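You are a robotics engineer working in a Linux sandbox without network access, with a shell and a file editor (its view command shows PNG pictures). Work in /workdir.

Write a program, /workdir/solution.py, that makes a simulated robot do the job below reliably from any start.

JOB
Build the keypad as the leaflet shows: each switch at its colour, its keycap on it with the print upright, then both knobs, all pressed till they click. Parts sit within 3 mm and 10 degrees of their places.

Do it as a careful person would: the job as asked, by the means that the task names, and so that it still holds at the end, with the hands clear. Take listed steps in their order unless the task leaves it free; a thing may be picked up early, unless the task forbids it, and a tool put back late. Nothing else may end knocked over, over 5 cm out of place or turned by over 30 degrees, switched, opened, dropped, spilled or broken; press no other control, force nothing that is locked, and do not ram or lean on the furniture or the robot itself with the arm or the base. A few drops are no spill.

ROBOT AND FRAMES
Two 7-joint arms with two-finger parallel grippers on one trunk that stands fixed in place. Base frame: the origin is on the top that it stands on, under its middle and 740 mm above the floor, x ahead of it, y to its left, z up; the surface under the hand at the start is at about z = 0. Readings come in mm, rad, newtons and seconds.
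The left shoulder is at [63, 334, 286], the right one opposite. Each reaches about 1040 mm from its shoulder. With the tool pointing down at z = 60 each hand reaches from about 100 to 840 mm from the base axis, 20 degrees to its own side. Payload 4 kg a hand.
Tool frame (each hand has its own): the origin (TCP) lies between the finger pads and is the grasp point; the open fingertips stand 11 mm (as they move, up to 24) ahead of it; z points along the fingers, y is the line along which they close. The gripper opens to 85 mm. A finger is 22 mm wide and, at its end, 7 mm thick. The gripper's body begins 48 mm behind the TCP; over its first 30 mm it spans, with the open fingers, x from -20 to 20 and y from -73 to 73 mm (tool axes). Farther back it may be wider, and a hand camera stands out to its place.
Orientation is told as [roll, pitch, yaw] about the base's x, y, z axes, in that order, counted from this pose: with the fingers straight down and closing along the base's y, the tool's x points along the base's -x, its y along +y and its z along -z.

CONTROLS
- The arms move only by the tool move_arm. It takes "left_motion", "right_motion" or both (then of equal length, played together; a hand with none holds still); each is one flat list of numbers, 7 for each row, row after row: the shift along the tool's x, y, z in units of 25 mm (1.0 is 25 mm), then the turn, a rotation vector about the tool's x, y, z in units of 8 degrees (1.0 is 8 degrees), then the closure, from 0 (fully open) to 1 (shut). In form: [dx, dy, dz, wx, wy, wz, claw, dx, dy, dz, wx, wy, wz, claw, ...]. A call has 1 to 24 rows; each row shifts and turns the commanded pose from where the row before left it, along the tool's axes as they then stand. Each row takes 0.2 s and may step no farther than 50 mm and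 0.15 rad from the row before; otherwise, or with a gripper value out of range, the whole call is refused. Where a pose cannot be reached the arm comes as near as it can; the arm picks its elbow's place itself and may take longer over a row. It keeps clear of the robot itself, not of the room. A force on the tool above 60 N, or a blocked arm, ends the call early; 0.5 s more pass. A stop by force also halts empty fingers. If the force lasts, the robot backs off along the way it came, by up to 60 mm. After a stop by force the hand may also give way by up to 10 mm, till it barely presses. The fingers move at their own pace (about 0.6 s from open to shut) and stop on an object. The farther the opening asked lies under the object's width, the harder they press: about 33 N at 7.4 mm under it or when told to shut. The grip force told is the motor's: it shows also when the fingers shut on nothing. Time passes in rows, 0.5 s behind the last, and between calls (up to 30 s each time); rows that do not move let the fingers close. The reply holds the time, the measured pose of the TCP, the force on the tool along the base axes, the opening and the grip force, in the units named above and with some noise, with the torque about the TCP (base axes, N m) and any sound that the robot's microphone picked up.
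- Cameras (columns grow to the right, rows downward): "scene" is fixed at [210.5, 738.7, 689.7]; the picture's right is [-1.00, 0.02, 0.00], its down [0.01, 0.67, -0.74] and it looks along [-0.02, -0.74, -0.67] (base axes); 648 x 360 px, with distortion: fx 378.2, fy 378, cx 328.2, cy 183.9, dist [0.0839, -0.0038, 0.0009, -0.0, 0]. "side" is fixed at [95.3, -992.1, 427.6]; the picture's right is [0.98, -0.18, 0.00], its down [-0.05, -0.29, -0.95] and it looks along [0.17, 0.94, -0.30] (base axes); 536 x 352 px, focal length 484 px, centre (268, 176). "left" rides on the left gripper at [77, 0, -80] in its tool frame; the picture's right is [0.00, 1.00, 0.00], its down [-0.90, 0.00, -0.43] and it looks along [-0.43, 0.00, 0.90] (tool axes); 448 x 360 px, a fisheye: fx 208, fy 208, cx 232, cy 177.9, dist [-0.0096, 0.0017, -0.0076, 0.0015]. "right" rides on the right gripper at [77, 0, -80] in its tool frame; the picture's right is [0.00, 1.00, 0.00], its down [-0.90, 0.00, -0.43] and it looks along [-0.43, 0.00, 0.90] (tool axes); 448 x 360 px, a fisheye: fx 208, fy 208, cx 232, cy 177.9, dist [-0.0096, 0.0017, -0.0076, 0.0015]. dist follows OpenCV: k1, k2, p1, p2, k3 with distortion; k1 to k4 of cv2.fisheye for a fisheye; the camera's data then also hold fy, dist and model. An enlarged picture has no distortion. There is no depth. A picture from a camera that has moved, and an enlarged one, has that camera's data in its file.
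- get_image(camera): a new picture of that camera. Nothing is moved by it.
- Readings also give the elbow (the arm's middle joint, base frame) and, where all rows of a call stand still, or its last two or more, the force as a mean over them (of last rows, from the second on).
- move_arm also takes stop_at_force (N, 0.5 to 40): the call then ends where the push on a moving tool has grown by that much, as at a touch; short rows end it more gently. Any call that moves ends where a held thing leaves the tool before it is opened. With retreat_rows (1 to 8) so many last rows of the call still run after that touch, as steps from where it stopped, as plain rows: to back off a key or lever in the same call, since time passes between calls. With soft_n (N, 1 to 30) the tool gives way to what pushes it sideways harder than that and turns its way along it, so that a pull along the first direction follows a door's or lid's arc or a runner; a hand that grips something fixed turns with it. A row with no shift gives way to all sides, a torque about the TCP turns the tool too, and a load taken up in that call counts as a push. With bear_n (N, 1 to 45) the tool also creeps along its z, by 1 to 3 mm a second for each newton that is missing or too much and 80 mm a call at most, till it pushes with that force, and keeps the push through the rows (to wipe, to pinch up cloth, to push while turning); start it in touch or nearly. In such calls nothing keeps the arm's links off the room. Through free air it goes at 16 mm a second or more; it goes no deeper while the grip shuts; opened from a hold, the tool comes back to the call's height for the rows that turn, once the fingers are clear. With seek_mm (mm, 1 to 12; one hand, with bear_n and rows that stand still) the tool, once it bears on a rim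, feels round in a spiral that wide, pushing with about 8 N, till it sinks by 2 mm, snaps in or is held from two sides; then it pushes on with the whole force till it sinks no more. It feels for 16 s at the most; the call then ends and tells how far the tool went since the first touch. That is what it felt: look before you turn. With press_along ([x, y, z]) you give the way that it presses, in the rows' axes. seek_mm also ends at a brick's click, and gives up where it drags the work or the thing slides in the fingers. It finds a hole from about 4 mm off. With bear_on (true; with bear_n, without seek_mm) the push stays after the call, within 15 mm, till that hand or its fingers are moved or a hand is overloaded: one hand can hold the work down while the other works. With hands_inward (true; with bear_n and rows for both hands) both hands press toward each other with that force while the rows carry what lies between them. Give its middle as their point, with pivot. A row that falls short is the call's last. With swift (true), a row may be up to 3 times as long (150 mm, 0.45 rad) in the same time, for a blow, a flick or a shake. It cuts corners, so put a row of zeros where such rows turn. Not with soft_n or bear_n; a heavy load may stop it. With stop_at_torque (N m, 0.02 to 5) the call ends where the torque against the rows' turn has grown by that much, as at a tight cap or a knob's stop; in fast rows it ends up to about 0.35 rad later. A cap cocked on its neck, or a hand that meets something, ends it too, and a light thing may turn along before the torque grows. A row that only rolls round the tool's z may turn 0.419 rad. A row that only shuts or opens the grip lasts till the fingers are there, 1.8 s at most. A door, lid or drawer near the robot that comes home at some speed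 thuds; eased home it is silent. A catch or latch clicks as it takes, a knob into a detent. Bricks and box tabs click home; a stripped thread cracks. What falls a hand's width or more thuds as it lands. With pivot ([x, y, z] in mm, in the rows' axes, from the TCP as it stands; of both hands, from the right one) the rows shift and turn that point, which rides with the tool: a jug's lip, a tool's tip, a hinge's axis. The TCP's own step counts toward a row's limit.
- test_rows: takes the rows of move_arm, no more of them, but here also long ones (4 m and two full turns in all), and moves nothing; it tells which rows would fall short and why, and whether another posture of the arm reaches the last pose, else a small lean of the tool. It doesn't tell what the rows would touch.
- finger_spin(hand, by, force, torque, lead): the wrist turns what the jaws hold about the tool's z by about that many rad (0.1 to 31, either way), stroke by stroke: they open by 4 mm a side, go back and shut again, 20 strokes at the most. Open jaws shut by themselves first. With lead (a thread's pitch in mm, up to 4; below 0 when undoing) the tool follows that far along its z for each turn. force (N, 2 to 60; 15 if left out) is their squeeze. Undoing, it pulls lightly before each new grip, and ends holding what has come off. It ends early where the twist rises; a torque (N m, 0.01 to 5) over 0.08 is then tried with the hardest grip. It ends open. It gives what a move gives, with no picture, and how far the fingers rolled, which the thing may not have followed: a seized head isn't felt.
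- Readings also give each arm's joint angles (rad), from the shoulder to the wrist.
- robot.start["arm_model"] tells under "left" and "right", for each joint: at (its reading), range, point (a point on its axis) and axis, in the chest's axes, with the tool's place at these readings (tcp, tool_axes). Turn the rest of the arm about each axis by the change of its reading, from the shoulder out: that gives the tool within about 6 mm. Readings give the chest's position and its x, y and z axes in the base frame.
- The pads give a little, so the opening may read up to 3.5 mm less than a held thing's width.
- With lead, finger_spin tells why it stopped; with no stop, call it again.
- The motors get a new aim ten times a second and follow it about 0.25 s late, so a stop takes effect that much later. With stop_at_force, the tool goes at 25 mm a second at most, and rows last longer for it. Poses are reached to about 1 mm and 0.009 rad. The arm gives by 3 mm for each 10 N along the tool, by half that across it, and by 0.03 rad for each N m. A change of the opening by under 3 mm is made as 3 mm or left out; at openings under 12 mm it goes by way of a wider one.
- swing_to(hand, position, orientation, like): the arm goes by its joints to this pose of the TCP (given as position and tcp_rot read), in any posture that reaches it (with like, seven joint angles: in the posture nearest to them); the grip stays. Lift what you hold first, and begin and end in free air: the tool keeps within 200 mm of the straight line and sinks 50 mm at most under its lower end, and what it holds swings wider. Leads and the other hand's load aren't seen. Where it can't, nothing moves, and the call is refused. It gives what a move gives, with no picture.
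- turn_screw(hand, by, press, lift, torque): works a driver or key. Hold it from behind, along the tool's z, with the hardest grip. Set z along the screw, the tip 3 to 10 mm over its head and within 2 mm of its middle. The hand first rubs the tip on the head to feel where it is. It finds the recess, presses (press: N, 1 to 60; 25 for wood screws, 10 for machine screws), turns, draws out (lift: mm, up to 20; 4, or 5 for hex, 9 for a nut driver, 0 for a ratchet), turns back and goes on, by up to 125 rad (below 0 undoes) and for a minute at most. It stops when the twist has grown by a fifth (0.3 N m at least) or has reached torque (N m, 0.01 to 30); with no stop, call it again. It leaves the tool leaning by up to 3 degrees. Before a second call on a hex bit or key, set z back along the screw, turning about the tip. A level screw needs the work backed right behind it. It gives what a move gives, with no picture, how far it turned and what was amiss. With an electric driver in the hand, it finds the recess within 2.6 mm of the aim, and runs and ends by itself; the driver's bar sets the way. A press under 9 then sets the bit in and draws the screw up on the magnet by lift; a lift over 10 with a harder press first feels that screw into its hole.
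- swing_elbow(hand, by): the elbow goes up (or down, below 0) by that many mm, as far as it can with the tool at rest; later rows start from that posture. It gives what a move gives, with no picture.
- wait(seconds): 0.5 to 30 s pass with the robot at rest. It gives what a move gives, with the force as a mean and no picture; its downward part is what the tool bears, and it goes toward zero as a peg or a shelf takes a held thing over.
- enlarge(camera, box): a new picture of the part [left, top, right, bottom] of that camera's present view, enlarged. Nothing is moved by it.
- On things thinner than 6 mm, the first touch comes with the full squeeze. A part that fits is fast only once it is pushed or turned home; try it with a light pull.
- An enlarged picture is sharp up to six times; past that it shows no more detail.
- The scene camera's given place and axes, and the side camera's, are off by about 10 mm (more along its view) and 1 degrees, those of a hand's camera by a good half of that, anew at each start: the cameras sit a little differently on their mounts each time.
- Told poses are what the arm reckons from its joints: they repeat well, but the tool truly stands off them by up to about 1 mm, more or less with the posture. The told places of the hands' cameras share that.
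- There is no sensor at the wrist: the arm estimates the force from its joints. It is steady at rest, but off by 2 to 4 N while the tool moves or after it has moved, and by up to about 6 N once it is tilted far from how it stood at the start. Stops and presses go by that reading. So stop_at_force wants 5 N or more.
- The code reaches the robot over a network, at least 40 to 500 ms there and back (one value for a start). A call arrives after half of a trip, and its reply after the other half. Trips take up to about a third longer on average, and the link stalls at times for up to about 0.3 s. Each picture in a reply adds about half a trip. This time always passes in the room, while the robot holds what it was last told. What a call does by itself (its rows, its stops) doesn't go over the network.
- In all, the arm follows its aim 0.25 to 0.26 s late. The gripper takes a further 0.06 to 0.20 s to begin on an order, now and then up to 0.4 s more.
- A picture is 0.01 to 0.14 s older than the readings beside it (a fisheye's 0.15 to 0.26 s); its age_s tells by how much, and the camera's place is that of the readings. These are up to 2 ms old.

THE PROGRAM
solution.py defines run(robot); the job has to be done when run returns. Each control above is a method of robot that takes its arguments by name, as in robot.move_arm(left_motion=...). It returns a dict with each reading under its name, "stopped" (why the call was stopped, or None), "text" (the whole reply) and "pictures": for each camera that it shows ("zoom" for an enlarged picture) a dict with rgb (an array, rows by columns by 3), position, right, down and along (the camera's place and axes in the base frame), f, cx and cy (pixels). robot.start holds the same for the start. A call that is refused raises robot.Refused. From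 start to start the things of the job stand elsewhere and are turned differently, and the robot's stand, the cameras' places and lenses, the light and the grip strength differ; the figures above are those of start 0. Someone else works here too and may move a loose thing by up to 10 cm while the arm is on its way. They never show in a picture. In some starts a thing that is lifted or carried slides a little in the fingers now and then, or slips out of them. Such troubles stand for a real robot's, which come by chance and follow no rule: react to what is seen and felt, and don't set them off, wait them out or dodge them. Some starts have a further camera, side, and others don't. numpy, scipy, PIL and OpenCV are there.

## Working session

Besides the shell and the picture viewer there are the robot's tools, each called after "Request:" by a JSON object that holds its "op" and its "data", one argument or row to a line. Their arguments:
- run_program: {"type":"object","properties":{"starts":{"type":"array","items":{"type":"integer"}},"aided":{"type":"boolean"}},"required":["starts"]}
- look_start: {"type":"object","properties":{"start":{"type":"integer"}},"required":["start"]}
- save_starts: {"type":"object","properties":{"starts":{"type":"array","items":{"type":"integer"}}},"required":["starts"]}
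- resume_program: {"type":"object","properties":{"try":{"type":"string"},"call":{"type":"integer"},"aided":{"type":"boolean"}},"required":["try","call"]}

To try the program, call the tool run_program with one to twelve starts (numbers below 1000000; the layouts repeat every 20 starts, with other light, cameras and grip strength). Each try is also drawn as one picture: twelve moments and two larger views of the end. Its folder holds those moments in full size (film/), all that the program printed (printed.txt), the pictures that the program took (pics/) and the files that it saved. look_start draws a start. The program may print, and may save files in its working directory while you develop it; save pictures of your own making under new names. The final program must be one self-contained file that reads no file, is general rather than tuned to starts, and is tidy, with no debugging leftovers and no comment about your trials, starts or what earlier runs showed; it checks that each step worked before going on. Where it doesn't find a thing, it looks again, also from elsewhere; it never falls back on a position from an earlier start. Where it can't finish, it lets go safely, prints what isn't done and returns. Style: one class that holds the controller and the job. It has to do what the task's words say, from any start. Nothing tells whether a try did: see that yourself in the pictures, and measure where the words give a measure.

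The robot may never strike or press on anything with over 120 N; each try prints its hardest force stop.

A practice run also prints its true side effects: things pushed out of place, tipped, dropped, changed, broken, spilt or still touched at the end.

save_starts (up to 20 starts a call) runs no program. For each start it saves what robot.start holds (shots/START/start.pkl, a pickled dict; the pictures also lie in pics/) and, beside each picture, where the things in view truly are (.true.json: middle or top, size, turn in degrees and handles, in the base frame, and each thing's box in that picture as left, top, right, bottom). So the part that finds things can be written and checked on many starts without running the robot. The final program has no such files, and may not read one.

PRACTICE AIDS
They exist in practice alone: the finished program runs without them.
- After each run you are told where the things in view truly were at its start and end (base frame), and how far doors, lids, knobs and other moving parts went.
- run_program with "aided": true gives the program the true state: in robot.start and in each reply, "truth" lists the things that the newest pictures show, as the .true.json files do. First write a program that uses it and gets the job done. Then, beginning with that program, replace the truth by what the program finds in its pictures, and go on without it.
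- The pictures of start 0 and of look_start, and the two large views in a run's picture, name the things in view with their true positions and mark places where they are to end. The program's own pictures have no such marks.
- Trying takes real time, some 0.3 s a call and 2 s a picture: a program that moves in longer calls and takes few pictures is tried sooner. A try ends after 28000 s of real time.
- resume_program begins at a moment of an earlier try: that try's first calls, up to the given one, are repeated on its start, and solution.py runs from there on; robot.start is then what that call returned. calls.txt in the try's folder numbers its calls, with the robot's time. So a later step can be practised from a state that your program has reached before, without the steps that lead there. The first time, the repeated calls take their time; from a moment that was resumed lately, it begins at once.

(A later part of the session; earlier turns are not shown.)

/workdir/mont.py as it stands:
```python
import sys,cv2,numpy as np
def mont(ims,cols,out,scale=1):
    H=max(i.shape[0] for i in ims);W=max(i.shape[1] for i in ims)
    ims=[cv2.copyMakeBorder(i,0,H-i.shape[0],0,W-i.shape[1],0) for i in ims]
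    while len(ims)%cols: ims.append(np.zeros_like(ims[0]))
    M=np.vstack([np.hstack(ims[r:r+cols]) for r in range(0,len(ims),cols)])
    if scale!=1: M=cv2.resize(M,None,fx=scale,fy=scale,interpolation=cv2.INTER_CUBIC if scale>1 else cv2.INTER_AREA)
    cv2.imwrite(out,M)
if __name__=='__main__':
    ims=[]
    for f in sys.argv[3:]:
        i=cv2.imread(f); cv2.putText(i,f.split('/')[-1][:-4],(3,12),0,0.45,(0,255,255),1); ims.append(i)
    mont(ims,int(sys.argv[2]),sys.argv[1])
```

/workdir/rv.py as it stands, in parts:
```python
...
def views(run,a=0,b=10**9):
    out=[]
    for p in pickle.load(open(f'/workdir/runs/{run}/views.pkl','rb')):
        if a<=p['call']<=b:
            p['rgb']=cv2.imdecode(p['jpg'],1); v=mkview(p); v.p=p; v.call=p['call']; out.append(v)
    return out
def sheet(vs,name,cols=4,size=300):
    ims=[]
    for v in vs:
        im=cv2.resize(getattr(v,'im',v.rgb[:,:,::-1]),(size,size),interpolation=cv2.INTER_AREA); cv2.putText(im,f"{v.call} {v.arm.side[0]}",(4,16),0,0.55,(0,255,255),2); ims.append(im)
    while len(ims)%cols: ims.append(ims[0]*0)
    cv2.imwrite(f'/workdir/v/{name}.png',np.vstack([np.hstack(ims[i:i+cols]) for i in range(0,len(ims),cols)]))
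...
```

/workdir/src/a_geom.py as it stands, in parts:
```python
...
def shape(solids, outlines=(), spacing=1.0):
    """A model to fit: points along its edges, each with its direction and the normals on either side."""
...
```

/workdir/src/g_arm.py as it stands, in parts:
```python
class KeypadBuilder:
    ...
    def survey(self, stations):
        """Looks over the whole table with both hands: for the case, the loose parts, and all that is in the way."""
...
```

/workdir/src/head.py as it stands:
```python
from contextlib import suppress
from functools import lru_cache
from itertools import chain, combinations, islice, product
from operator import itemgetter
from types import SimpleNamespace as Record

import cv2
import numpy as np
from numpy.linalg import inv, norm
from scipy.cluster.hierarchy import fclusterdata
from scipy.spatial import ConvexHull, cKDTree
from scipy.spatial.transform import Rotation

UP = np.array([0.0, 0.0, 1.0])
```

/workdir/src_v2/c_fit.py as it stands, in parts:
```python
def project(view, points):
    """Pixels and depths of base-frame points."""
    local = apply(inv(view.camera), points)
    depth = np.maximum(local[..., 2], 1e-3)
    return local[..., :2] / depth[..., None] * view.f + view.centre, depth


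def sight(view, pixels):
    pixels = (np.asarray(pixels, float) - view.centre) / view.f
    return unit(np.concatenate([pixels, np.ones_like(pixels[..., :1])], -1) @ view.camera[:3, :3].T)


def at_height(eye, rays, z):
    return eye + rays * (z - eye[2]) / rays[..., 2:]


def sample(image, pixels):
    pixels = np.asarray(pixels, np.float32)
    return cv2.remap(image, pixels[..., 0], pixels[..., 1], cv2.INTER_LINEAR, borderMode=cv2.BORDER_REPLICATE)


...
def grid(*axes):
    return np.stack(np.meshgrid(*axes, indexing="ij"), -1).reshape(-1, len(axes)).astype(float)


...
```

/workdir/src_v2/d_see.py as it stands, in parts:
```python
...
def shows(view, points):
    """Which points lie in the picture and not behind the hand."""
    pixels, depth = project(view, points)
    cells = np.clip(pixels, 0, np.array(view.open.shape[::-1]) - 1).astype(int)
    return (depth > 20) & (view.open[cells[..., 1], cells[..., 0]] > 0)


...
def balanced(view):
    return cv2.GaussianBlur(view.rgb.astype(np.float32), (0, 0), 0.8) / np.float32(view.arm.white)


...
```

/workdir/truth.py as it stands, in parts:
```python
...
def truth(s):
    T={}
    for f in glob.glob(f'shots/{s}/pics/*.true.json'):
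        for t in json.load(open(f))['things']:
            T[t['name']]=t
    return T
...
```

```bash
cd /workdir && cat src/g_arm.py dev.py final.py mk.sh rv.py
```

```text
class KeypadBuilder:
    """Drives the two arms and builds the keypad with them."""

    def __init__(self, robot):
        self.robot = robot
        self.state = robot.start
        self.arms = [self.new_arm(side) for side in SHOULDERS]
        self.fixtures, self.walls = [], []
        self.case, self.seated, self.done = None, (), []
        self.parts, self.sources, self.duds = [], [], []
        self.clearings = np.zeros((0, 3))
        self.clicked = False

    def new_arm(self, side):
        model = self.robot.start["arm_model"][side]
        signs = np.sign([model["axis"][0][2], model["axis"][6][2] * -model["tool_axes"][2][2]])
        arm = Record(side=side, shoulder=SHOULDERS[side], bearing_sign=signs[0], roll_sign=signs[1], bounds=[],
                     mount=MOUNT, white=None, opening=WIDE, load=None, readings=3, parked=False)
        arm.aim = self.tool(arm)
        return arm

    # Moving

    def tool(self, arm):
        rotation = Rotation.from_euler("xyz", self.state[arm.side + "_tcp_rot"]).as_matrix()
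        return pose(rotation @ DOWN, self.state[arm.side + "_position"])

    def width(self, arm):
        return self.state[arm.side + "_grip_width"]

    def joints(self, arm):
        return self.state[arm.side + "_joint angles"]

    def roll(self, arm):
        """The wrist's roll as posture() counts it, on the side of its end stop that the joint is on."""
        joint = arm.roll_sign * np.degrees(self.joints(arm)[6])
        return joint + wrap(posture(arm.shoulder, arm.aim).roll - joint)

    def mind_elbow(self, arm):
        """Raises an elbow that has swung out toward a wall. Tells how many rows may run till the next check."""
        def room(point):
            return min((wall @ [*point, 1] for wall in self.walls), default=1000) - 25

        if room(self.state[arm.side + "_elbow"]) < min(70, room(posture(arm.shoulder, arm.aim).elbow) - 40):
            self.state = self.robot.swing_elbow(hand=arm.side, by=70)
        return int(np.clip(room(self.state[arm.side + "_elbow"]) / 25, 1, 24))

    def play(self, arm, frames, **options):
        """Runs the tool through closely spaced poses. Tells whether it came to the last one."""
        arm.parked = False
        while frames:
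            count = 24 if alike(arm.aim, frames[-1], 45, 5) else self.mind_elbow(arm)
            batch, frames = frames[:count], frames[count:]
            rows = motion_rows(arm.aim, batch, arm.opening)
            self.state = self.robot.move_arm(**{arm.side + "_motion": rows}, **options)
            arm.aim, reached = batch[-1], self.tool(arm)
            self.clicked |= "snap" in self.state["text"]
            if self.state["stopped"] or "short" in self.state["text"]:
                arm.aim, arm.readings = reached, 1
                return False
        if not alike(arm.aim, reached, 3, 2):
            return False
        arm.readings += 1
        error = inv(arm.aim) @ reached
        gain = max(1 / arm.readings, 0.25)
        arm.aim = arm.aim @ pose(turn(gain * Rotation.from_matrix(error[:3, :3]).as_rotvec()), gain * error[:3, 3])
        return True

    def follow(self, arm, path, **options):
        return self.play(arm, subdivide(arm.aim, path) + path[-1:], **options)

    def set_grip(self, arm, opening):
        if opening != arm.opening:
            arm.opening = opening
            self.play(arm, [arm.aim])

    def in_reach(self, arm, path):
        try:
            reply = self.robot.test_rows(**{arm.side + "_motion": motion_rows(arm.aim, path, arm.opening)})
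        except self.robot.Refused:
            return False
        return "fall short" not in reply["text"]

    def obstacles(self, but=(), margin=10):
        """All that is known to stand on the table, but for some loose parts; other work's things with a margin."""
        bodies = ROBOT_BODY + [grown(body, margin) for body in self.fixtures] + list(map(half_space, self.walls))
        if self.case is not None:
            bodies += [obstacle(body, self.case) for body in CASE]
            bodies += [obstacle(KINDS[name].hull, self.case @ shift(*at, KINDS[name].seat)) for name, at in self.seated]
        for part in self.parts:
            if not among(part, but):
                bodies.append(obstacle(ANY_PART, shift(*part.place[:2])) if part.frame is None
                              else obstacle(part.kind.hull, part.frame))
        return bodies

    def routes(self, arm, start, roll, goal, load=None):
        """Ways between two poses that touch nothing, the most direct first, each with the roll at its end."""
        points, room = hand_points(*[GAPE if load or arm.opening <= GAPE else arm.opening] * 2)
        if load:
            cargo = apply(load.held, load.part.kind.hull.corners)
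            points, room = np.vstack([points, cargo]), np.r_[room, np.zeros(len(cargo))]
        obstacles = self.obstacles(but=[load and load.part])
        spares = [min(clearance(apply(end, points), room, obstacles) - 1, 8) for end in (start, goal)]

        def is_free(first, path):
            return all(strain(arm, frame) < np.inf for frame in path[:-1]) and all(
                clearance(apply(frame, points), room, obstacles)
                >= min([8] + [spare + gap(frame, end) / 25 for spare, end in zip(spares, (start, goal))])
                for frame in subdivide(first, path, 15, 12))

        final = posture(arm.shoulder, goal).roll
        if alike(start, goal, 130, 20) and is_free(start, [goal]):
            yield [goal], roll + wrap(final - roll)
        out, back = (next((way for way in ways_out(end) if is_free(end, [way, shift(z=120) @ way])), end)
                     for end in (start, goal))
        roll += wrap(posture(arm.shoulder, out).roll - roll)
        inward = unit([280, 0, 0] - (start[:3, 3] + goal[:3, 3]) / 2 * [1, 1, 0])
        for final in [final] + [final - np.copysign(360, final)] * int(abs(final) > 120):
            rolls = roll, final + wrap(posture(arm.shoulder, back).roll - final)
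            paths = (distinct(start, [out, *transit(arm.shoulder, out, back, rolls, height, inward * bow), back, goal])
                     for height, bow in product((90, 150, 240, 350), (0, 90)))
            yield from islice(((path, final) for path in paths if is_free(start, path)), 3)

    def travel(self, arm, goal, then=()):
        """Brings the tool to a pose through free air, in such a way that it could go on through some more."""
        for path, _ in self.routes(arm, arm.aim, self.roll(arm), goal, arm.load):
            if self.in_reach(arm, path + list(then)):
                return self.follow(arm, path)
        return False

    def is_twisted(self, arm, limit):
        joints = self.joints(arm)
        return abs(joints[2]) > limit or abs(joints[4]) > 2 or joints[5] < 0

    def go_high(self, arm, offset, tilt):
        """Brings the hand to a station, and there the joints back to the plain posture if they have drifted from it."""
        if not self.travel(arm, station(arm.shoulder, offset, tilt)):
            return False
        if self.is_twisted(arm, 0.4):
            joints, plain = self.joints(arm), posture(arm.shoulder, arm.aim)
            like = [arm.bearing_sign * np.radians(plain.bearing), 0, 0, joints[3], 0, abs(joints[5]),
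                    arm.roll_sign * np.radians(plain.roll)]
            with suppress(self.robot.Refused):
                self.state = self.robot.swing_to(hand=arm.side, position=list(self.state[arm.side + "_position"]),
                                                 orientation=list(self.state[arm.side + "_tcp_rot"]),
                                                 like=[float(value) for value in like])
                arm.aim, arm.readings = self.tool(arm), 1
        return True

    def park(self, arm):
        """Takes an arm up and to its own side, clear of the work and of the walls."""
        for offset in (440, 380, 320, 260):
            if not arm.parked and all(wall @ station(arm.shoulder, offset, 0)[:, 3] > 130 for wall in self.walls):
                arm.parked = self.go_high(arm, offset, 0)

    def make_way(self, arm):
        for other in self.arms:
            if other is not arm or self.is_twisted(arm, 1.5):
                self.park(other)

    # Looking

    def picture(self, arm, centre, half):
        """An enlarged picture round a pixel of a hand's camera."""
        lens = self.robot.start["pictures"][arm.side]
        size = np.array(lens["rgb"].shape[1::-1])
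        half = int(np.clip(half, 37, size.min() // 2))
        centre = np.clip(np.round(centre), half, size - half).astype(int)
        zoom = self.robot.enlarge(camera=arm.side, box=[*(centre - half).tolist(), *(centre + half).tolist()])
        return new_view(zoom["pictures"]["zoom"], self.tool(arm), self.width(arm), arm)

    def look(self, arm, point, size):
        """An enlarged picture of so many mm round a point."""
        lens = self.robot.start["pictures"][arm.side]
        local = apply(inv(self.tool(arm) @ arm.mount), point)
        centre = (lens["cx"], lens["cy"]) + unit(local[:2]) * lens["f"] * np.radians(angle(local, UP))
        return self.picture(arm, centre, lens["f"] * np.arctan(size / 2 / norm(local)))

    def look_around(self, arm):
        return [self.picture(arm, centre, 60) for centre in product((122, 232, 342), (62, 165))]

    def calibrate(self):
        """Raises both hands, and finds how each one's camera sits from pictures of its fingers."""
        for arm in sorted(self.arms, key=lambda arm: -abs(arm.aim[1, 3])):
            self.follow(arm, [shift(z=max(370 - arm.aim[2, 3], 0)) @ arm.aim])
            self.set_grip(arm, WIDE)
            self.go_high(arm, 210, -15)
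        for arm in self.arms:
            views, share = [], 0
            for offset, tilt in ((80, -15), (80, 30), (210, 0), (140, -25)):
                if share < 0.74:
                    self.go_high(arm, offset, tilt)
                    views += [self.look(arm, apply(arm.aim, (0, side * 45, -8)), 65) for side in (-1, 1)]
                    if len(views) > 2:
                        arm.mount, share = find_mount(views[-4:])
            self.go_high(arm, 210, -15)

    def survey(self, stations):
        """Looks over the whole table with both hands: for the case, the loose parts, and all that is in the way."""
        views = []
        for arm in self.arms:
            if self.case is not None:
                self.make_way(arm)
            own = [view for offset, tilt in stations if self.go_high(arm, offset, tilt)
                   for view in self.look_around(arm)]
            if arm.white is None:
                arm.white = table_colour(own or self.look_around(arm))
            views += own
        case, share = find_case(views, self.seated)
        if share < 0.45:
            return False
        if self.case is None:
            self.fixtures, self.walls = find_obstacles(stereo_points(views), case)
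            for arm in self.arms:
                arm.bounds = [grown(body, 10) for body in self.fixtures] + list(map(half_space, self.walls))
        self.case = case
        self.parts = []
        for colour in [*COLOURS, "black"]:
            spots = find_spots(views, colour, case_patches(case, self.seated, colour), self.fixtures)
            if colour == "black":
                spots = [spot for spot in spots if spot.belief > 0.5 and not self.neighbours(spot, 19)]
            self.parts += [spot for spot in spots if spot.belief > 0.2]
        places = grid(np.arange(150, 560, 15), span(300, 15), [0])
        self.clearings = places[bare_places(views, places, 30)]
        return True

    def neighbours(self, part, reach):
        return sorted((other for other in self.parts if other is not part and norm(other.place - part.place) < reach),
                      key=lambda other: norm(other.place - part.place))

    def can_see_from(self, tool, point, obstacles):
        points, room = hand_points(GAPE, GAPE)
        return (clearance(apply(tool, points), room, obstacles) > 5
                and in_sight(point + 12 * UP, (tool @ MOUNT)[:3, 3], ROBOT_BODY + self.fixtures))

    def watch(self, point, shunned, least_back):
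        """Pictures of a point from two sides, by the hand that gets there best and not from the shunned poses."""
        obstacles, refused = self.obstacles(), []
        options = [(cost + (strain(arm, first) + strain(arm, second)) / 2 + norm(arm.shoulder - point) / 300
                    + (1.5 if arm.parked else twist(first, arm.aim) / 200) + gap(first, self.case) / 150
                    + 5 * sum(twist(first, tool) < 50 for tool in shunned), arm, first, second)
                   for cost, (first, second) in vantages(point, least_back) if cost < 8 for arm in self.arms]
        for cost, arm, first, second in sorted(options, key=itemgetter(0)):
            if cost == np.inf or len(refused) > 16:
                break
            if (not any(other is arm and alike(first, tool, 50, 12) for other, tool in refused)
                    and all(self.can_see_from(tool, point, obstacles) for tool in (first, second))):
                self.make_way(arm)
                self.set_grip(arm, GAPE)
                if self.travel(arm, first, then=[second]):
                    views = [self.look(arm, point, 75)]
                    if self.travel(arm, second):
                        shunned.append(first)
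                        return views + [self.look(arm, point, 75)]
                refused.append((arm, first))
        return []

    def inspect(self, part):
        """Finds out what a part is and how it lies. Forgets it if it is not there, or is something else."""
        shunned, sureness = [], None
        back = 90 if part.kind is None and norm(part.place - self.case[:3, 3]) > 380 else 0
        for _ in range(3):
            known = case_patches(self.case, self.seated, part.colour)
            seen = [min(blobs(view, part.colour, known), key=lambda blob: norm(blob.place - part.place), default=None)
                    for view in self.watch(part.place, shunned, back)]
            if not any(seen):
                break
            if all(blob and blob.whole for blob in seen):
                kind, frame, sureness = identify(part.colour, seen)
                margin = 1
                if kind.name == "keycap" and angle(frame[:3, 2], UP) < 62:
                    frame, margin = print_upright([blob.view for blob in seen], frame)
                if sureness < 0.35:
                    break
                if sureness > 0.6 and margin > 0.12:
                    part.kind, part.frame, part.place = kind, frame, apply(frame, (0, 0, kind.waist))
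                    self.forget(*[other for other in self.neighbours(part, 12) if other.colour == part.colour])
                    return True
                back *= sureness < 0.5
            part.place = next(blob for blob in seen if blob).place
        if sureness is not None:
            self.duds.append(part)
        self.forget(part)
        return False

    def forget(self, *parts):
        self.parts = [part for part in self.parts if not among(part, parts)]

    def is_dud(self, part):
        return any(dud.colour == part.colour and norm(dud.place - part.place) < 15 for dud in self.duds)

    def doubt(self, part, step):
        """Ranks the spots that may be a step's part: like parts tend to lie together, and not far from the case."""
        if part.kind is step.kind:
            return 0
        apart = np.mean([norm(place - part.place) for kind, place in self.sources if kind is step.kind] or [0])
        return 2 - part.belief + (apart + norm(part.place - self.case[:3, 3])) / 400

    def find(self, step):
        """The loose part for a step, freshly looked at. If it is not where it was, the table is looked over anew."""
        for stations in (None, STATIONS, OTHER_STATIONS):
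            if stations and not self.survey(stations):
                continue
            likely = [part for part in self.parts if part.colour == step.colour and among(part.kind, [None, step.kind])
                      and (stations is OTHER_STATIONS or part.kind or not self.is_dud(part))]
            for part in sorted(likely, key=lambda part: self.doubt(part, step)):
                if among(part, self.parts):
                    found = self.inspect(part)
                    if found and part.kind is step.kind:
                        return part
                    if not (found or stations):
                        break
        return None
import pickle,time,functools,traceback,os
def p6(T): return np.r_[T[:3,3],np.degrees(Rotation.from_matrix(T[:3,:3]).as_rotvec())].round(1)
def run(robot):
    np.set_printoptions(suppress=True,linewidth=200,precision=1)
    log=open('log.txt','w',buffering=1); S=Record(calls=0,depth=0,pics=0,last=robot.start,t0=time.time())
    def say(*a): print('%4d'%S.calls,' '*S.depth,*a,file=log)
    q0={h:robot.start[h+'_joint angles'] for h in SHOULDERS}; J=[]
    class R:
        Refused=robot.Refused; start=robot.start
        def __getattr__(s,n):
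            def f(**a):
                S.calls+=1
                try: r=getattr(robot,n)(**a)
                except robot.Refused as e: say('REFUSED',n,e); raise
                if n=='test_rows':
                    if 'short' in r['text']: say('~',r['text'][:150])
                    return r
                S.last=r
                if n in('swing_to','swing_elbow'): h=a['hand']; say('SW',n,h,np.round(q0[h],2),'->',np.round(r[h+'_joint angles'],2),r[h+'_elbow'],r['stopped'])
                for h in q0: q0[h]=r.get(h+'_joint angles',q0[h])
                if n=='move_arm': h='left' if 'left_motion' in a else 'right'; J.append((S.calls,h=='left',*r[h+'_position'],*r[h+'_elbow'],*q0[h]))
                if n=='move_arm':
                    h='left' if 'left_motion' in a else 'right'
                    ex=[l[:130] for l in r['text'].split('\n') if not l.startswith(('left_','right_','chest','time','truth','left j','right j','stops so far'))]
                    hp=[l for l in ex if l.startswith('hardest press')]; ex=[l for l in ex if l not in hp]
                    if hp and hp[0]!=getattr(S,'hp',None): S.hp=hp[0]; say('HARD',h,hp[0],r[h+'_position'],r[h+'_elbow'])
                    if ex or 'stop_at_force' in a: say('>',h,r[h+'_position'],'F',r[h+'_force'],'w',r[h+'_grip_width'],a.get('stop_at_force',''),[e[:22] if 'as much as' in e or 'changed by' in e else e for e in ex])
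                return r
            return f
    def short(x):
        if isinstance(x,np.ndarray): return str(p6(x)) if x.shape==(4,4) else str(x.round(1)) if x.size<7 else '[..]'
        if isinstance(x,Record):
            d=vars(x)
            if 'side' in d: return x.side
            if 'at' in d: return f'{x.colour}-{x.kind.name}'
            if 'belief' in d: return f"{x.colour}@{x.place.round()}"+(f" {x.kind.name} T{angle(x.frame[:3,2],UP):.0f}" if x.frame is not None else '')
            if 'hold' in d: return f"PLAN {x.arm.side} {x.part.colour} lean{angle(x.hold.tool[:3,2],-UP):.0f} yaw{heading(x.hold.tool[:3,0]):.0f} open{x.hold.opening} cost{x.hold.cost:.1f} held{p6(x.held)} spin{x.spin} goal{x.goal[:3,3].round()} gl{angle(x.goal[:3,2],-UP):.0f} T{angle((x.goal@x.held)[:3,2],UP):.0f}"
            if 'name' in d: return x.name
            return 'rec'
        if isinstance(x,(tuple,list)): return '('+' '.join(map(short,x[:4]))+')'
        return '%.2f'%x if isinstance(x,float) else str(x)
    k=KeypadBuilder(R())
    def wrap_(n,pre):
        f=getattr(k,n)
        def g(*a,**kw):
            if pre: say(n,*map(short,a)); S.depth+=1
            r=f(*a,**kw)
            if pre: S.depth-=1
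            if not pre or r is not None: say('=',n,*([] if pre else map(short,a)),'->',short(r))
            return r
        setattr(k,n,g)
    for n in ('fit','survey','take','insert','put_down','search_case','press_with_tips'): wrap_(n,True)
    for n in ('inspect','choose','seen_in_hand','is_in','feel'): wrap_(n,False)
    G=globals()
    def wrapf(n,fmt):
        f=G[n]
        def g(*a,**kw):
            r=f(*a,**kw); say('.',n,fmt(r,a)); return r
        G[n]=g
    wrapf('find_mount',lambda r,a:(p6(inv(MOUNT)@r[0]),round(r[1],2)))
    wrapf('identify',lambda r,a:short(r)); wrapf('print_upright',lambda r,a:round(r[1],2))
    wrapf('fit_case',lambda r,a:short(r))
    pic=k.picture; keep=[]
    def picture(arm,c,h):
        v=pic(arm,c,h); S.pics+=1
        keep.append(dict(call=S.calls,jpg=cv2.imencode('.jpg',v.rgb,[1,97])[1],f=v.f,cx=v.centre[0],cy=v.centre[1],tool=k.tool(arm),opening=k.width(arm),side=arm.side,mount=arm.mount,white=arm.white,truth=S.last.get('truth'),case=k.case,seated=k.seated,held=arm.load and arm.load.held))
        return v
    k.picture=picture
    try:
        k.build(); un=[s for s in STEPS if not among(s,k.done)]; print('undone',[short(s) for s in un],'calls',S.calls,'real',round(time.time()-S.t0))
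    except Exception:
        print(traceback.format_exc()[-260:]); say(traceback.format_exc())
    np.save('joints.npy',np.array(J)); print('cpu',round(time.process_time()))
    pickle.dump(keep,open('views.pkl','wb'))
def run(robot):
    builder = KeypadBuilder(robot)
    builder.build()
    for step in STEPS:
        if not among(step, builder.done):
            print(f"Not done: the {step.colour} {step.kind.name} is not clicked home.")
#!/bin/bash
cd /workdir; for f in src/*.py "$@"; do :; done
python - "$@" <<'P'
import sys,glob
fs=['src/head.py']+sorted(f for f in glob.glob('src/*.py') if 'head' not in f)+sys.argv[1:]
out=''
for f in fs:
    t=open(f).read().strip('\n')
    out+=('' if not out else '\n\n' if t.startswith('    ') else '\n\n\n')+t
open('solution.py','w').write(out+'\n')
P
from off import *
def views(run,a=0,b=10**9):
    out=[]
    for p in pickle.load(open(f'/workdir/runs/{run}/views.pkl','rb')):
        if a<=p['call']<=b:
            p['rgb']=cv2.imdecode(p['jpg'],1); v=mkview(p); v.p=p; v.call=p['call']; out.append(v)
    return out
def sheet(vs,name,cols=4,size=300):
    ims=[]
    for v in vs:
        im=cv2.resize(getattr(v,'im',v.rgb[:,:,::-1]),(size,size),interpolation=cv2.INTER_AREA); cv2.putText(im,f"{v.call} {v.arm.side[0]}",(4,16),0,0.55,(0,255,255),2); ims.append(im)
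    while len(ims)%cols: ims.append(ims[0]*0)
    cv2.imwrite(f'/workdir/v/{name}.png',np.vstack([np.hstack(ims[i:i+cols]) for i in range(0,len(ims),cols)]))
if __name__=='__main__':
    vs=[v for r in sys.argv[2:] for v in views(sys.argv[1],*map(int,r.split('-')))]
    sheet(vs,'s',min(len(vs),5),260)
```

```bash
cd /workdir && python rv.py 015_start12 344-362 410-414 468-471 514-517 612-616 && ls runs/015_start12 && cat truth.py
```

```text
calls.txt
film
film.png
joints.npy
log.txt
pics
printed.txt
solution.py
views.pkl
import json,glob
def truth(s):
    T={}
    for f in glob.glob(f'shots/{s}/pics/*.true.json'):
        for t in json.load(open(f))['things']:
            T[t['name']]=t
    return T
if __name__=='__main__':
    import pickle
    for s in range(20):
        T=truth(s)
        d=pickle.load(open(f'shots/{s}/start.pkl','rb'))
        print('==',s,d['left_position'],d['left_tcp_rot'],d['right_position'],d['right_tcp_rot'], d['chest position'], d['chest axes'][0],list(d['pictures']))
        print('; '.join(f"{n.replace(' key switch','S').replace(' keycap','C')} {[int(x) for x in t['centre']]} y{int(t['yaw'])}"+(f" T{t['tilt']}" if t['tilt'] else '') for n,t in sorted(T.items(), key=lambda a:a[0].split()[1:])))
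```

View /workdir/v/s.png

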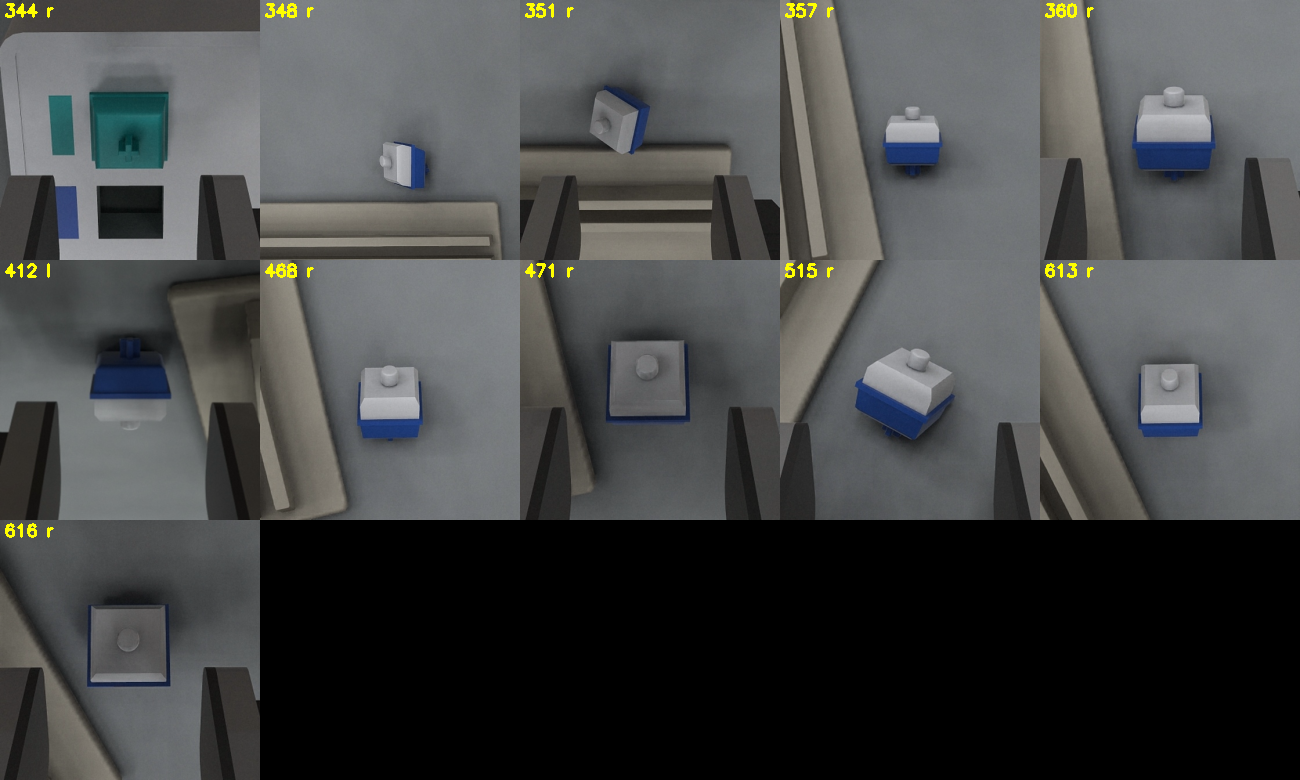

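```bash
cd /workdir; cat off.py fx.py; python - <<'P'
from truth import truth
for s in (0,5,12):
    T=truth(s); print(s,[(n,[round(x) for x in t['centre']],t.get('size'),round(t['yaw'])) for n,t in T.items() if 'switch' not in n.split()[-1] and 'keycap' not in n.split()[-1]])
P
```

```text
# offline helpers on top of the real code
import pickle,glob,sys,os,time
for _f in ['/workdir/src/head.py']+sorted(f for f in glob.glob('/workdir/src/[a-f]_*.py')): exec(compile(open(_f).read(),_f,'exec'))
from mont import mont
from truth import truth
np.set_printoptions(suppress=True,linewidth=200,precision=2)
def p6(T): return np.r_[T[:3,3],np.degrees(Rotation.from_matrix(T[:3,:3]).as_rotvec())].round(2)
def draw(v,model,T,im=None,col=(0,255,0),screens=(),r=10):
    im=v.rgb[:,:,::-1].copy() if im is None else im
    for u in visible_marks(v,model,T,screens)[1]: cv2.circle(im,tuple((u*16).astype(int)),r,col,-1,cv2.LINE_AA,4)
    return im
def survey(s,verbose=False):
    d=pickle.load(open(f'/workdir/runs/009_start{s}/survey.pkl','rb')); arms={h:Record(side=h,mount=MOUNT,white=np.ones(3)) for h in SHOULDERS}
    for h,a in arms.items():
        c=f'/workdir/v/mount{s}{h}.npy'
        if os.path.exists(c) and not verbose: a.mount=np.load(c); continue
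        vs=[new_view(p,p['tool'],p['opening'],a) for p in d if p['tag']=='cal' and p['side']==h]
        t=time.time(); a.mount,sh=find_mount(vs); np.save(c,a.mount)
        if verbose: print(s,h,p6(inv(MOUNT)@a.mount),round(sh,2),[p6(inv(a.mount)@find_mount(vs[i:i+2])[0]) for i in (0,2)],round(time.time()-t,1))
    V=[new_view(p,p['tool'],p['opening'],arms[p['side']]) for p in d if p['tag']=='tile']
    if 'table_colour' in globals():
        for a in arms.values(): a.white=table_colour([v for v in V if v.arm is a])
    return V
SS=(0,1,2,3,5,6,9,12,13,17)
def mkview(p):
    a=Record(side=p['side'],mount=p['mount'],white=p['white']); v=new_view(p,p['tool'],p['opening'],a); v.truth=p.get('truth'); return v
def near(s):
    d=pickle.load(open(f'/workdir/runs/010_start{s}/near.pkl','rb'))
    for e in d: e['views']=[mkview(p) for p in e['views']]; e['s']=s
    return d
NS=(0,1,2,3,5,10,12,17)
def true_of(e):
    T=[t for t in truth(e['s']).values() if t['name'].startswith(e['colour']) and norm(np.array(t['centre'])-e['place'])<20]
    return T[0] if T else None
from rv import *
def first_survey(run):
    L=open(f'runs/{run}/log.txt').read().split('\n')
    a=next(int(l[:4]) for l in L if l[5:].strip().startswith('survey')); b=next(int(l[:4]) for l in L if '= survey' in l)
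    V=views(run,a,b); arms={}
    for v in V: v.arm=arms.setdefault(v.arm.side,v.arm)
    for a in arms.values(): a.white=table_colour([v for v in V if v.arm is a])
    return V
def ortho(V,k=0.55):
    xs,ys=np.arange(760,-60,-1/k),np.arange(620,-560,-1/k); pts=np.stack([*np.meshgrid(xs,ys,indexing='ij'),np.zeros((len(xs),len(ys)))],-1)
    im=np.zeros(pts.shape,np.uint8); best=np.zeros(pts.shape[:2])
    for v in V:
        d=pts-v.eye; q=shows(v,pts)*(-d[...,2]/norm(d,axis=2)); s=sample(v.rgb,project(v,pts)[0]); m=q>best; im[m]=s[m]; best=np.maximum(best,q)
    return im[:,:,::-1].copy(),lambda p:(int((620-p[1])*k),int((760-p[0])*k))
def outline(im,P,body,z,col):
    g=grid(np.arange(-60,760,4),np.arange(-560,620,4),[z]); g=g[depth_in(body,g)>0]
    if len(g)>2: cv2.polylines(im,[cv2.convexHull(np.array([P(p) for p in g]))],True,col,1)
if __name__=='__main__':
    ims=[]
    for run in sys.argv[1:]:
        V=first_survey(run); case,_=find_case(V,()); pts=stereo_points(V); F,W=find_obstacles(pts,case); im,P=ortho(V)
        for b in F+ROBOT_BODY[:2]: outline(im,P,b,10,(0,0,255)); outline(im,P,b,100,(255,0,255))
        for p in pts[pts[:,2]>28]: cv2.circle(im,P(p),1,(0,255,255) if p[2]>70 else (255,255,0),-1)
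        cv2.putText(im,run,(4,16),0,0.6,(0,255,255),2); ims.append(im)
    cv2.imwrite('v/s.png',np.vstack([np.hstack(ims[i:i+2]) for i in range(0,len(ims),2)]))
0 [('keypad case', [179, 17, 18], [150.0, 96.0, 36.0], 132)]
5 [('keypad case', [482, -4, 18], [150.0, 96.0, 36.0], 6)]
12 [('keypad case', [150, 112, 18], [150.0, 96.0, 36.0], 174)]
```

View /workdir/runs/015_start12/film.png

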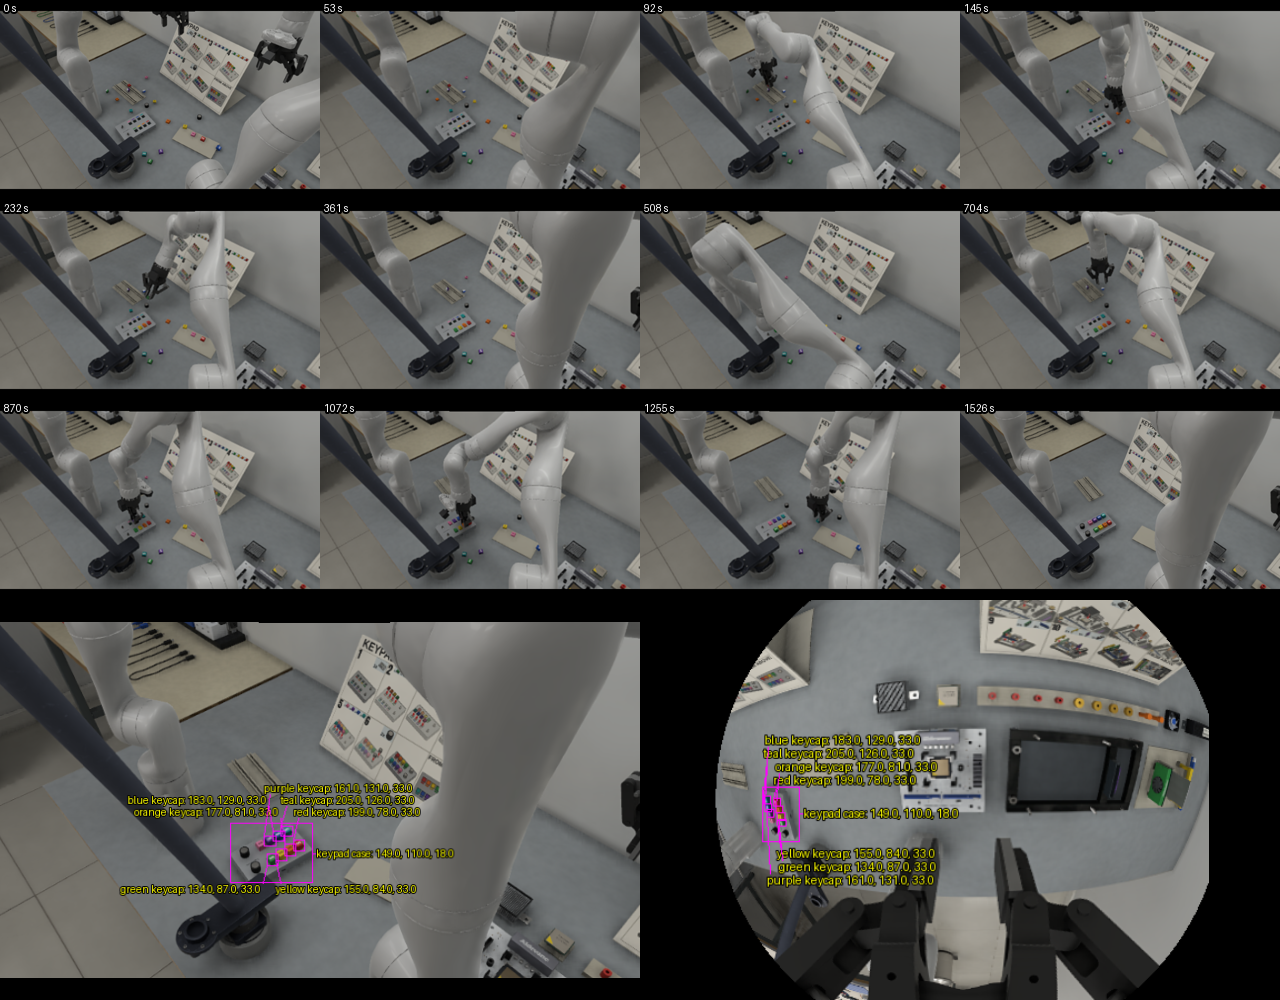

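```bash
cd /workdir && cat > tr.py <<'P'
from fx import *
def ortho2(V,c,half=110,k=1.5,z=0):
    xs,ys=np.arange(c[0]+half,c[0]-half,-1/k),np.arange(c[1]+half,c[1]-half,-1/k); pts=np.stack([*np.meshgrid(xs,ys,indexing='ij'),np.full((len(xs),len(ys)),z)],-1)
    im=np.zeros(pts.shape,np.float32); best=np.zeros(pts.shape[:2])
    for v in V:
        d=pts-v.eye; q=shows(v,pts)*(-d[...,2]/norm(d,axis=2)); s=sample(balanced(v),project(v,pts)[0]); m=q>best; im[m]=s[m]; best=np.maximum(best,q)
    return np.clip(im[:,:,::-1]*130,0,255).astype(np.uint8)
if __name__=='__main__':
    ims=[]
    for s in SS:
        V=survey(s); T=truth(s)
        sw=np.array([t['centre'] for n,t in T.items() if 'switch' in n and t['centre'][2]>11]); 
        im=ortho2(V,sw.mean(0) if len(sw) else (300,0),100,1.3); cv2.putText(im,str(s),(4,16),0,0.6,(0,255,255),2); ims.append(im)
    cv2.imwrite('v/s.png',np.vstack([np.hstack(ims[i:i+5]) for i in range(0,len(ims),5)]))
P
python tr.py
```

```text
(no output)
```

View /workdir/v/s.png

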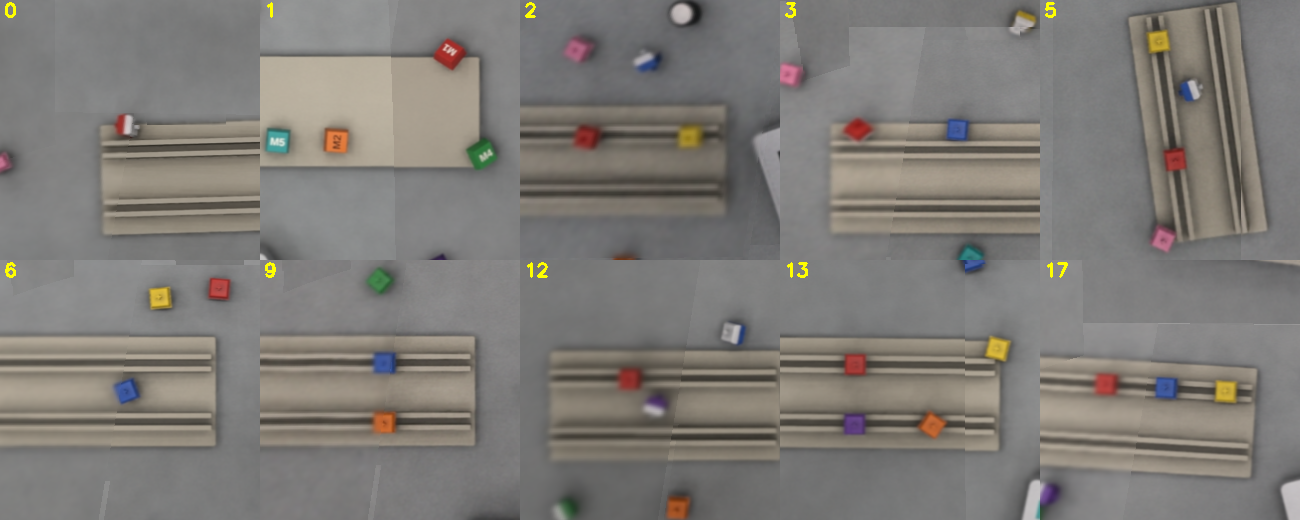

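```bash
cd /workdir && cat g4.py | head -50; python - <<'P'
from rv import *
vs=views('015_start12',60,700)
sel=[v for v in vs if v.call in (348,351,357,468)]
import itertools
c=[v for v in vs if 60<v.call<340 and norm(at_height(v.eye,sight(v,[224,224]),0)[:2]-[270,330])<90]
print([v.call for v in c])
sheet((c[:8]+sel)[:12],'s',4,330)
P
```

```text
from dv import *
from scipy.optimize import least_squares
np.set_printoptions(suppress=True,linewidth=200)
M=ld('runs/003_start0/mount.pk')
def V(n): return mkview(ld(f'runs/003_start0/{n}.pkl'),M)
def sw(g):
    zp,b0,z1,b1,z2,fl,z3,u0,u1,z4,fr,z5,sl,st,pr=g
    sq=lambda h,z:square(h,h,z)
    k=(u0-u1)/(z4-z3)
    return [solid(sq(fl,z2),sq(fl,z3)),
      solid(sq(u0,z3),sq(u1+k*fr*.8,z4-fr*.8),sq(u1-fr*.2,z4-fr*.25),sq(u1-fr*.8,z4)),
      solid(square(sl,st,z4),square(sl,st,z5)),solid(square(st,sl,z4),square(st,sl,z5)),
      solid(sq(b0,zp),sq(b1,z1),sq(b1,z2)),solid(circle(pr,0,sides=16),circle(pr,zp,sides=16))]
def cap(g): return [solid(square(g[0],g[0],0),square(g[1],g[1],g[2]))]
def refine(build,g,items,fixed,outl=lambda g:(),rounds=(1.0,.7,.5,.4,.3,.3)):
    g=np.array(g,float); free=[i for i in range(len(g)) if i not in fixed]
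    for reach in rounds:
        m=shape(build(g),outl(g),0.5)
        for it in items: it[1],it[2]=fit_pose([it[0]],m,it[1],(reach,reach*.7),(1,1,1,2,2,2))
        # derivative of marks wrt params by nearest mark
        tree=[]
        J=[]
        def res(gg,Ts,obs):
            mm=shape(build(gg),outl(gg),0.5)
            return mm
        obs=[]
        for v,T,_ in items:
            pts,px,ac,dep=visible_marks(v,m,T); gr=np.median(dep)/v.f
            off,s=find_edges(v,px,ac,reach/gr); obs.append((pts,px,ac,off*gr,np.clip(s/.15,0,1),gr))
        cols=[]
        for i in free:
            gg=g.copy(); gg[i]+=1e-3; mm=shape(build(gg),outl(gg),0.5); tr=cKDTree(mm.marks[:,0])
            cols.append(np.concatenate([((project(v,apply(T,mm.marks[tr.query(o[0])[1],0]))[0]-o[1])*o[2]).sum(1)*o[5]/1e-3 for (v,T,_),o in zip(items,obs)]))
        for k in range(len(items)):
            for j in range(6):
                d=np.zeros(6); d[j]=1e-3
                cols.append(np.concatenate([((project(v,apply(T@pose(turn(d[3:]/10),d[:3]),o[0]))[0]-o[1])*o[2]).sum(1)*o[5]/1e-3*(kk==k) for kk,((v,T,_),o) in enumerate(zip(items,obs))]))
        A=np.array(cols).T; A[abs(A)>5]=0; b=np.concatenate([o[3] for o in obs]); w0=np.concatenate([o[4] for o in obs]); x=np.zeros(A.shape[1])
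        for _ in range(8):
            w=w0**2/(1+((A@x-b)/max(.07,reach/5))**2); x=np.linalg.solve(A.T@(A*w[:,None])+np.eye(len(x))*.3,A.T@(w*b))
        g[free]+=x[:len(free)]
        for k,it in enumerate(items): d=x[len(free)+6*k:][:6]; it[1]=it[1]@pose(turn(d[3:]/10),d[:3])
    print(g.round(2),[round(i[2],2) for i in items])
    for it in items: print(p6(it[1]))
    return g,shape(build(g),outl(g),0.4)
def init(v,m,T):
    best=max((fit_pose([v],m,shift(dx,dy)@T,(2,1.5,1,.6,.4),(3,3,1.5,2,2,2)) for dx in(-1.5,0,1.5) for dy in (-1.5,0,1.5)),key=lambda a:a[1]); return [v,*best]
if __name__=='__main__':
    g=[3.3,5.9,4.7,6.95,8.3,7.8,9.3,7.2,6.3,14.9,.8,18.5,2.05,.6,2]
    m=shape(sw(g))
[100, 103, 106, 109, 125, 128, 132, 149, 152, 158]
```

View /workdir/v/s.png

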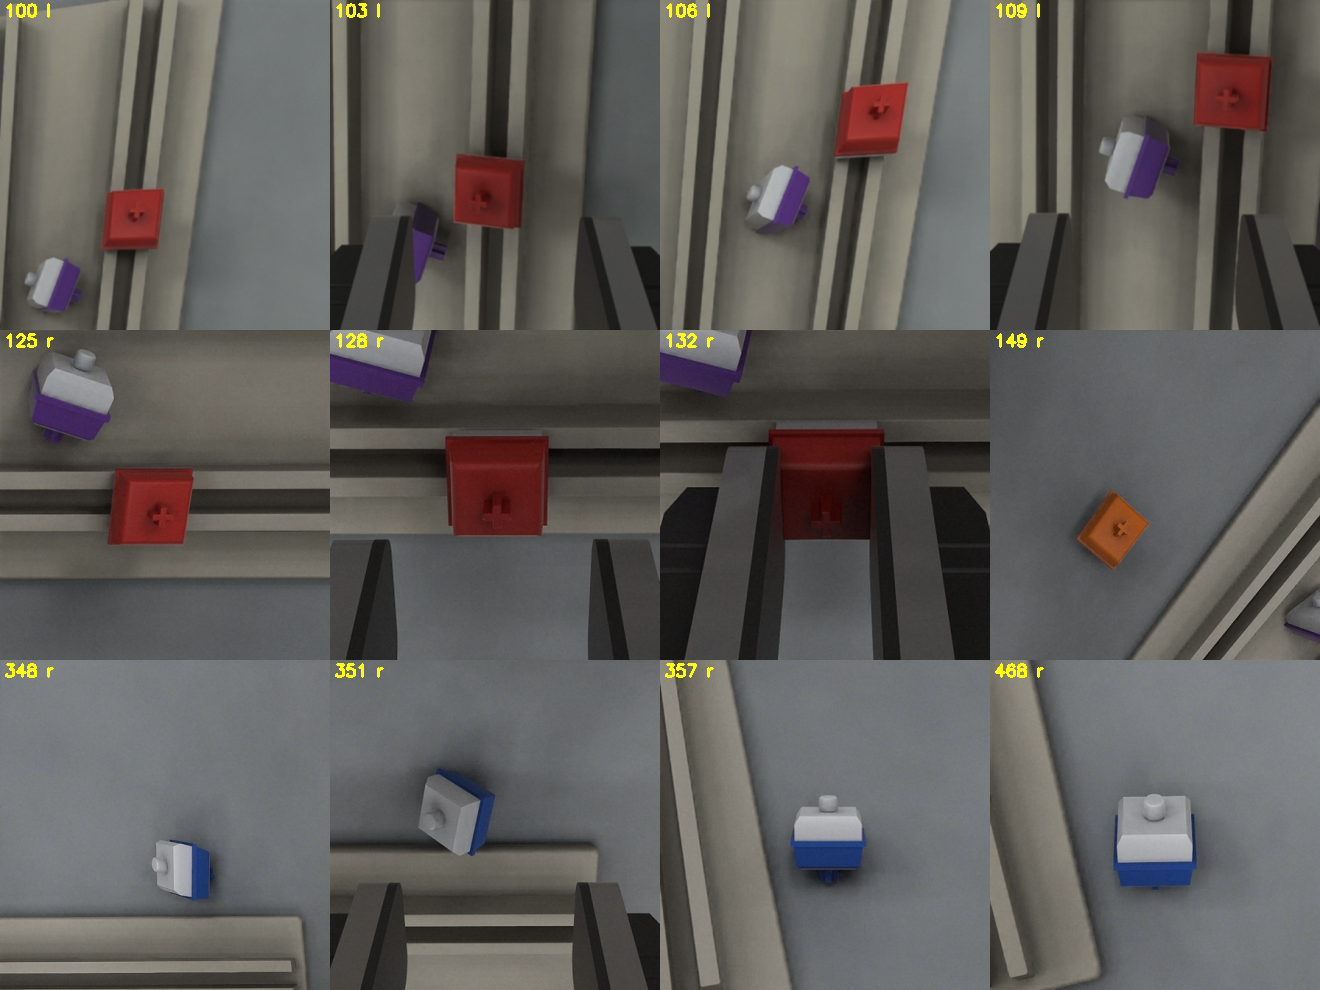

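```bash
cd /workdir && cat > tr2.py <<'P'
from tr import *
def beige_map(V,step=3.0):
    xs,ys=np.arange(0,660,step),np.arange(-450,520,step)
    pts=grid(xs,ys,[3]).reshape(len(xs),len(ys),3)
    tot=np.zeros(pts.shape[:2]); n=np.zeros(pts.shape[:2])
    for v in V:
        c=sample(balanced(v),project(v,pts)[0]); w=shows(v,pts)
        warm=(c[...,0]-c[...,2])/(c[...,0]+.05)
        tot+=w*np.clip(warm,-.1,.35); n+=w
    return tot/np.maximum(n,1),xs,ys
if __name__=='__main__':
    ims=[]
    for s in SS:
        m,xs,ys=beige_map(survey(s)); im=np.clip((m[::-1,::-1]+.1)*560,0,255).astype(np.uint8); cv2.putText(im,str(s),(4,16),0,0.6,255,2); ims.append(im)
    cv2.imwrite('v/s.png',np.vstack([np.hstack(ims[i:i+4]) for i in range(0,8,4)]+[np.hstack(ims[8:]+ims[:2])]))
P
python tr2.py
```

```text
(no output)
```

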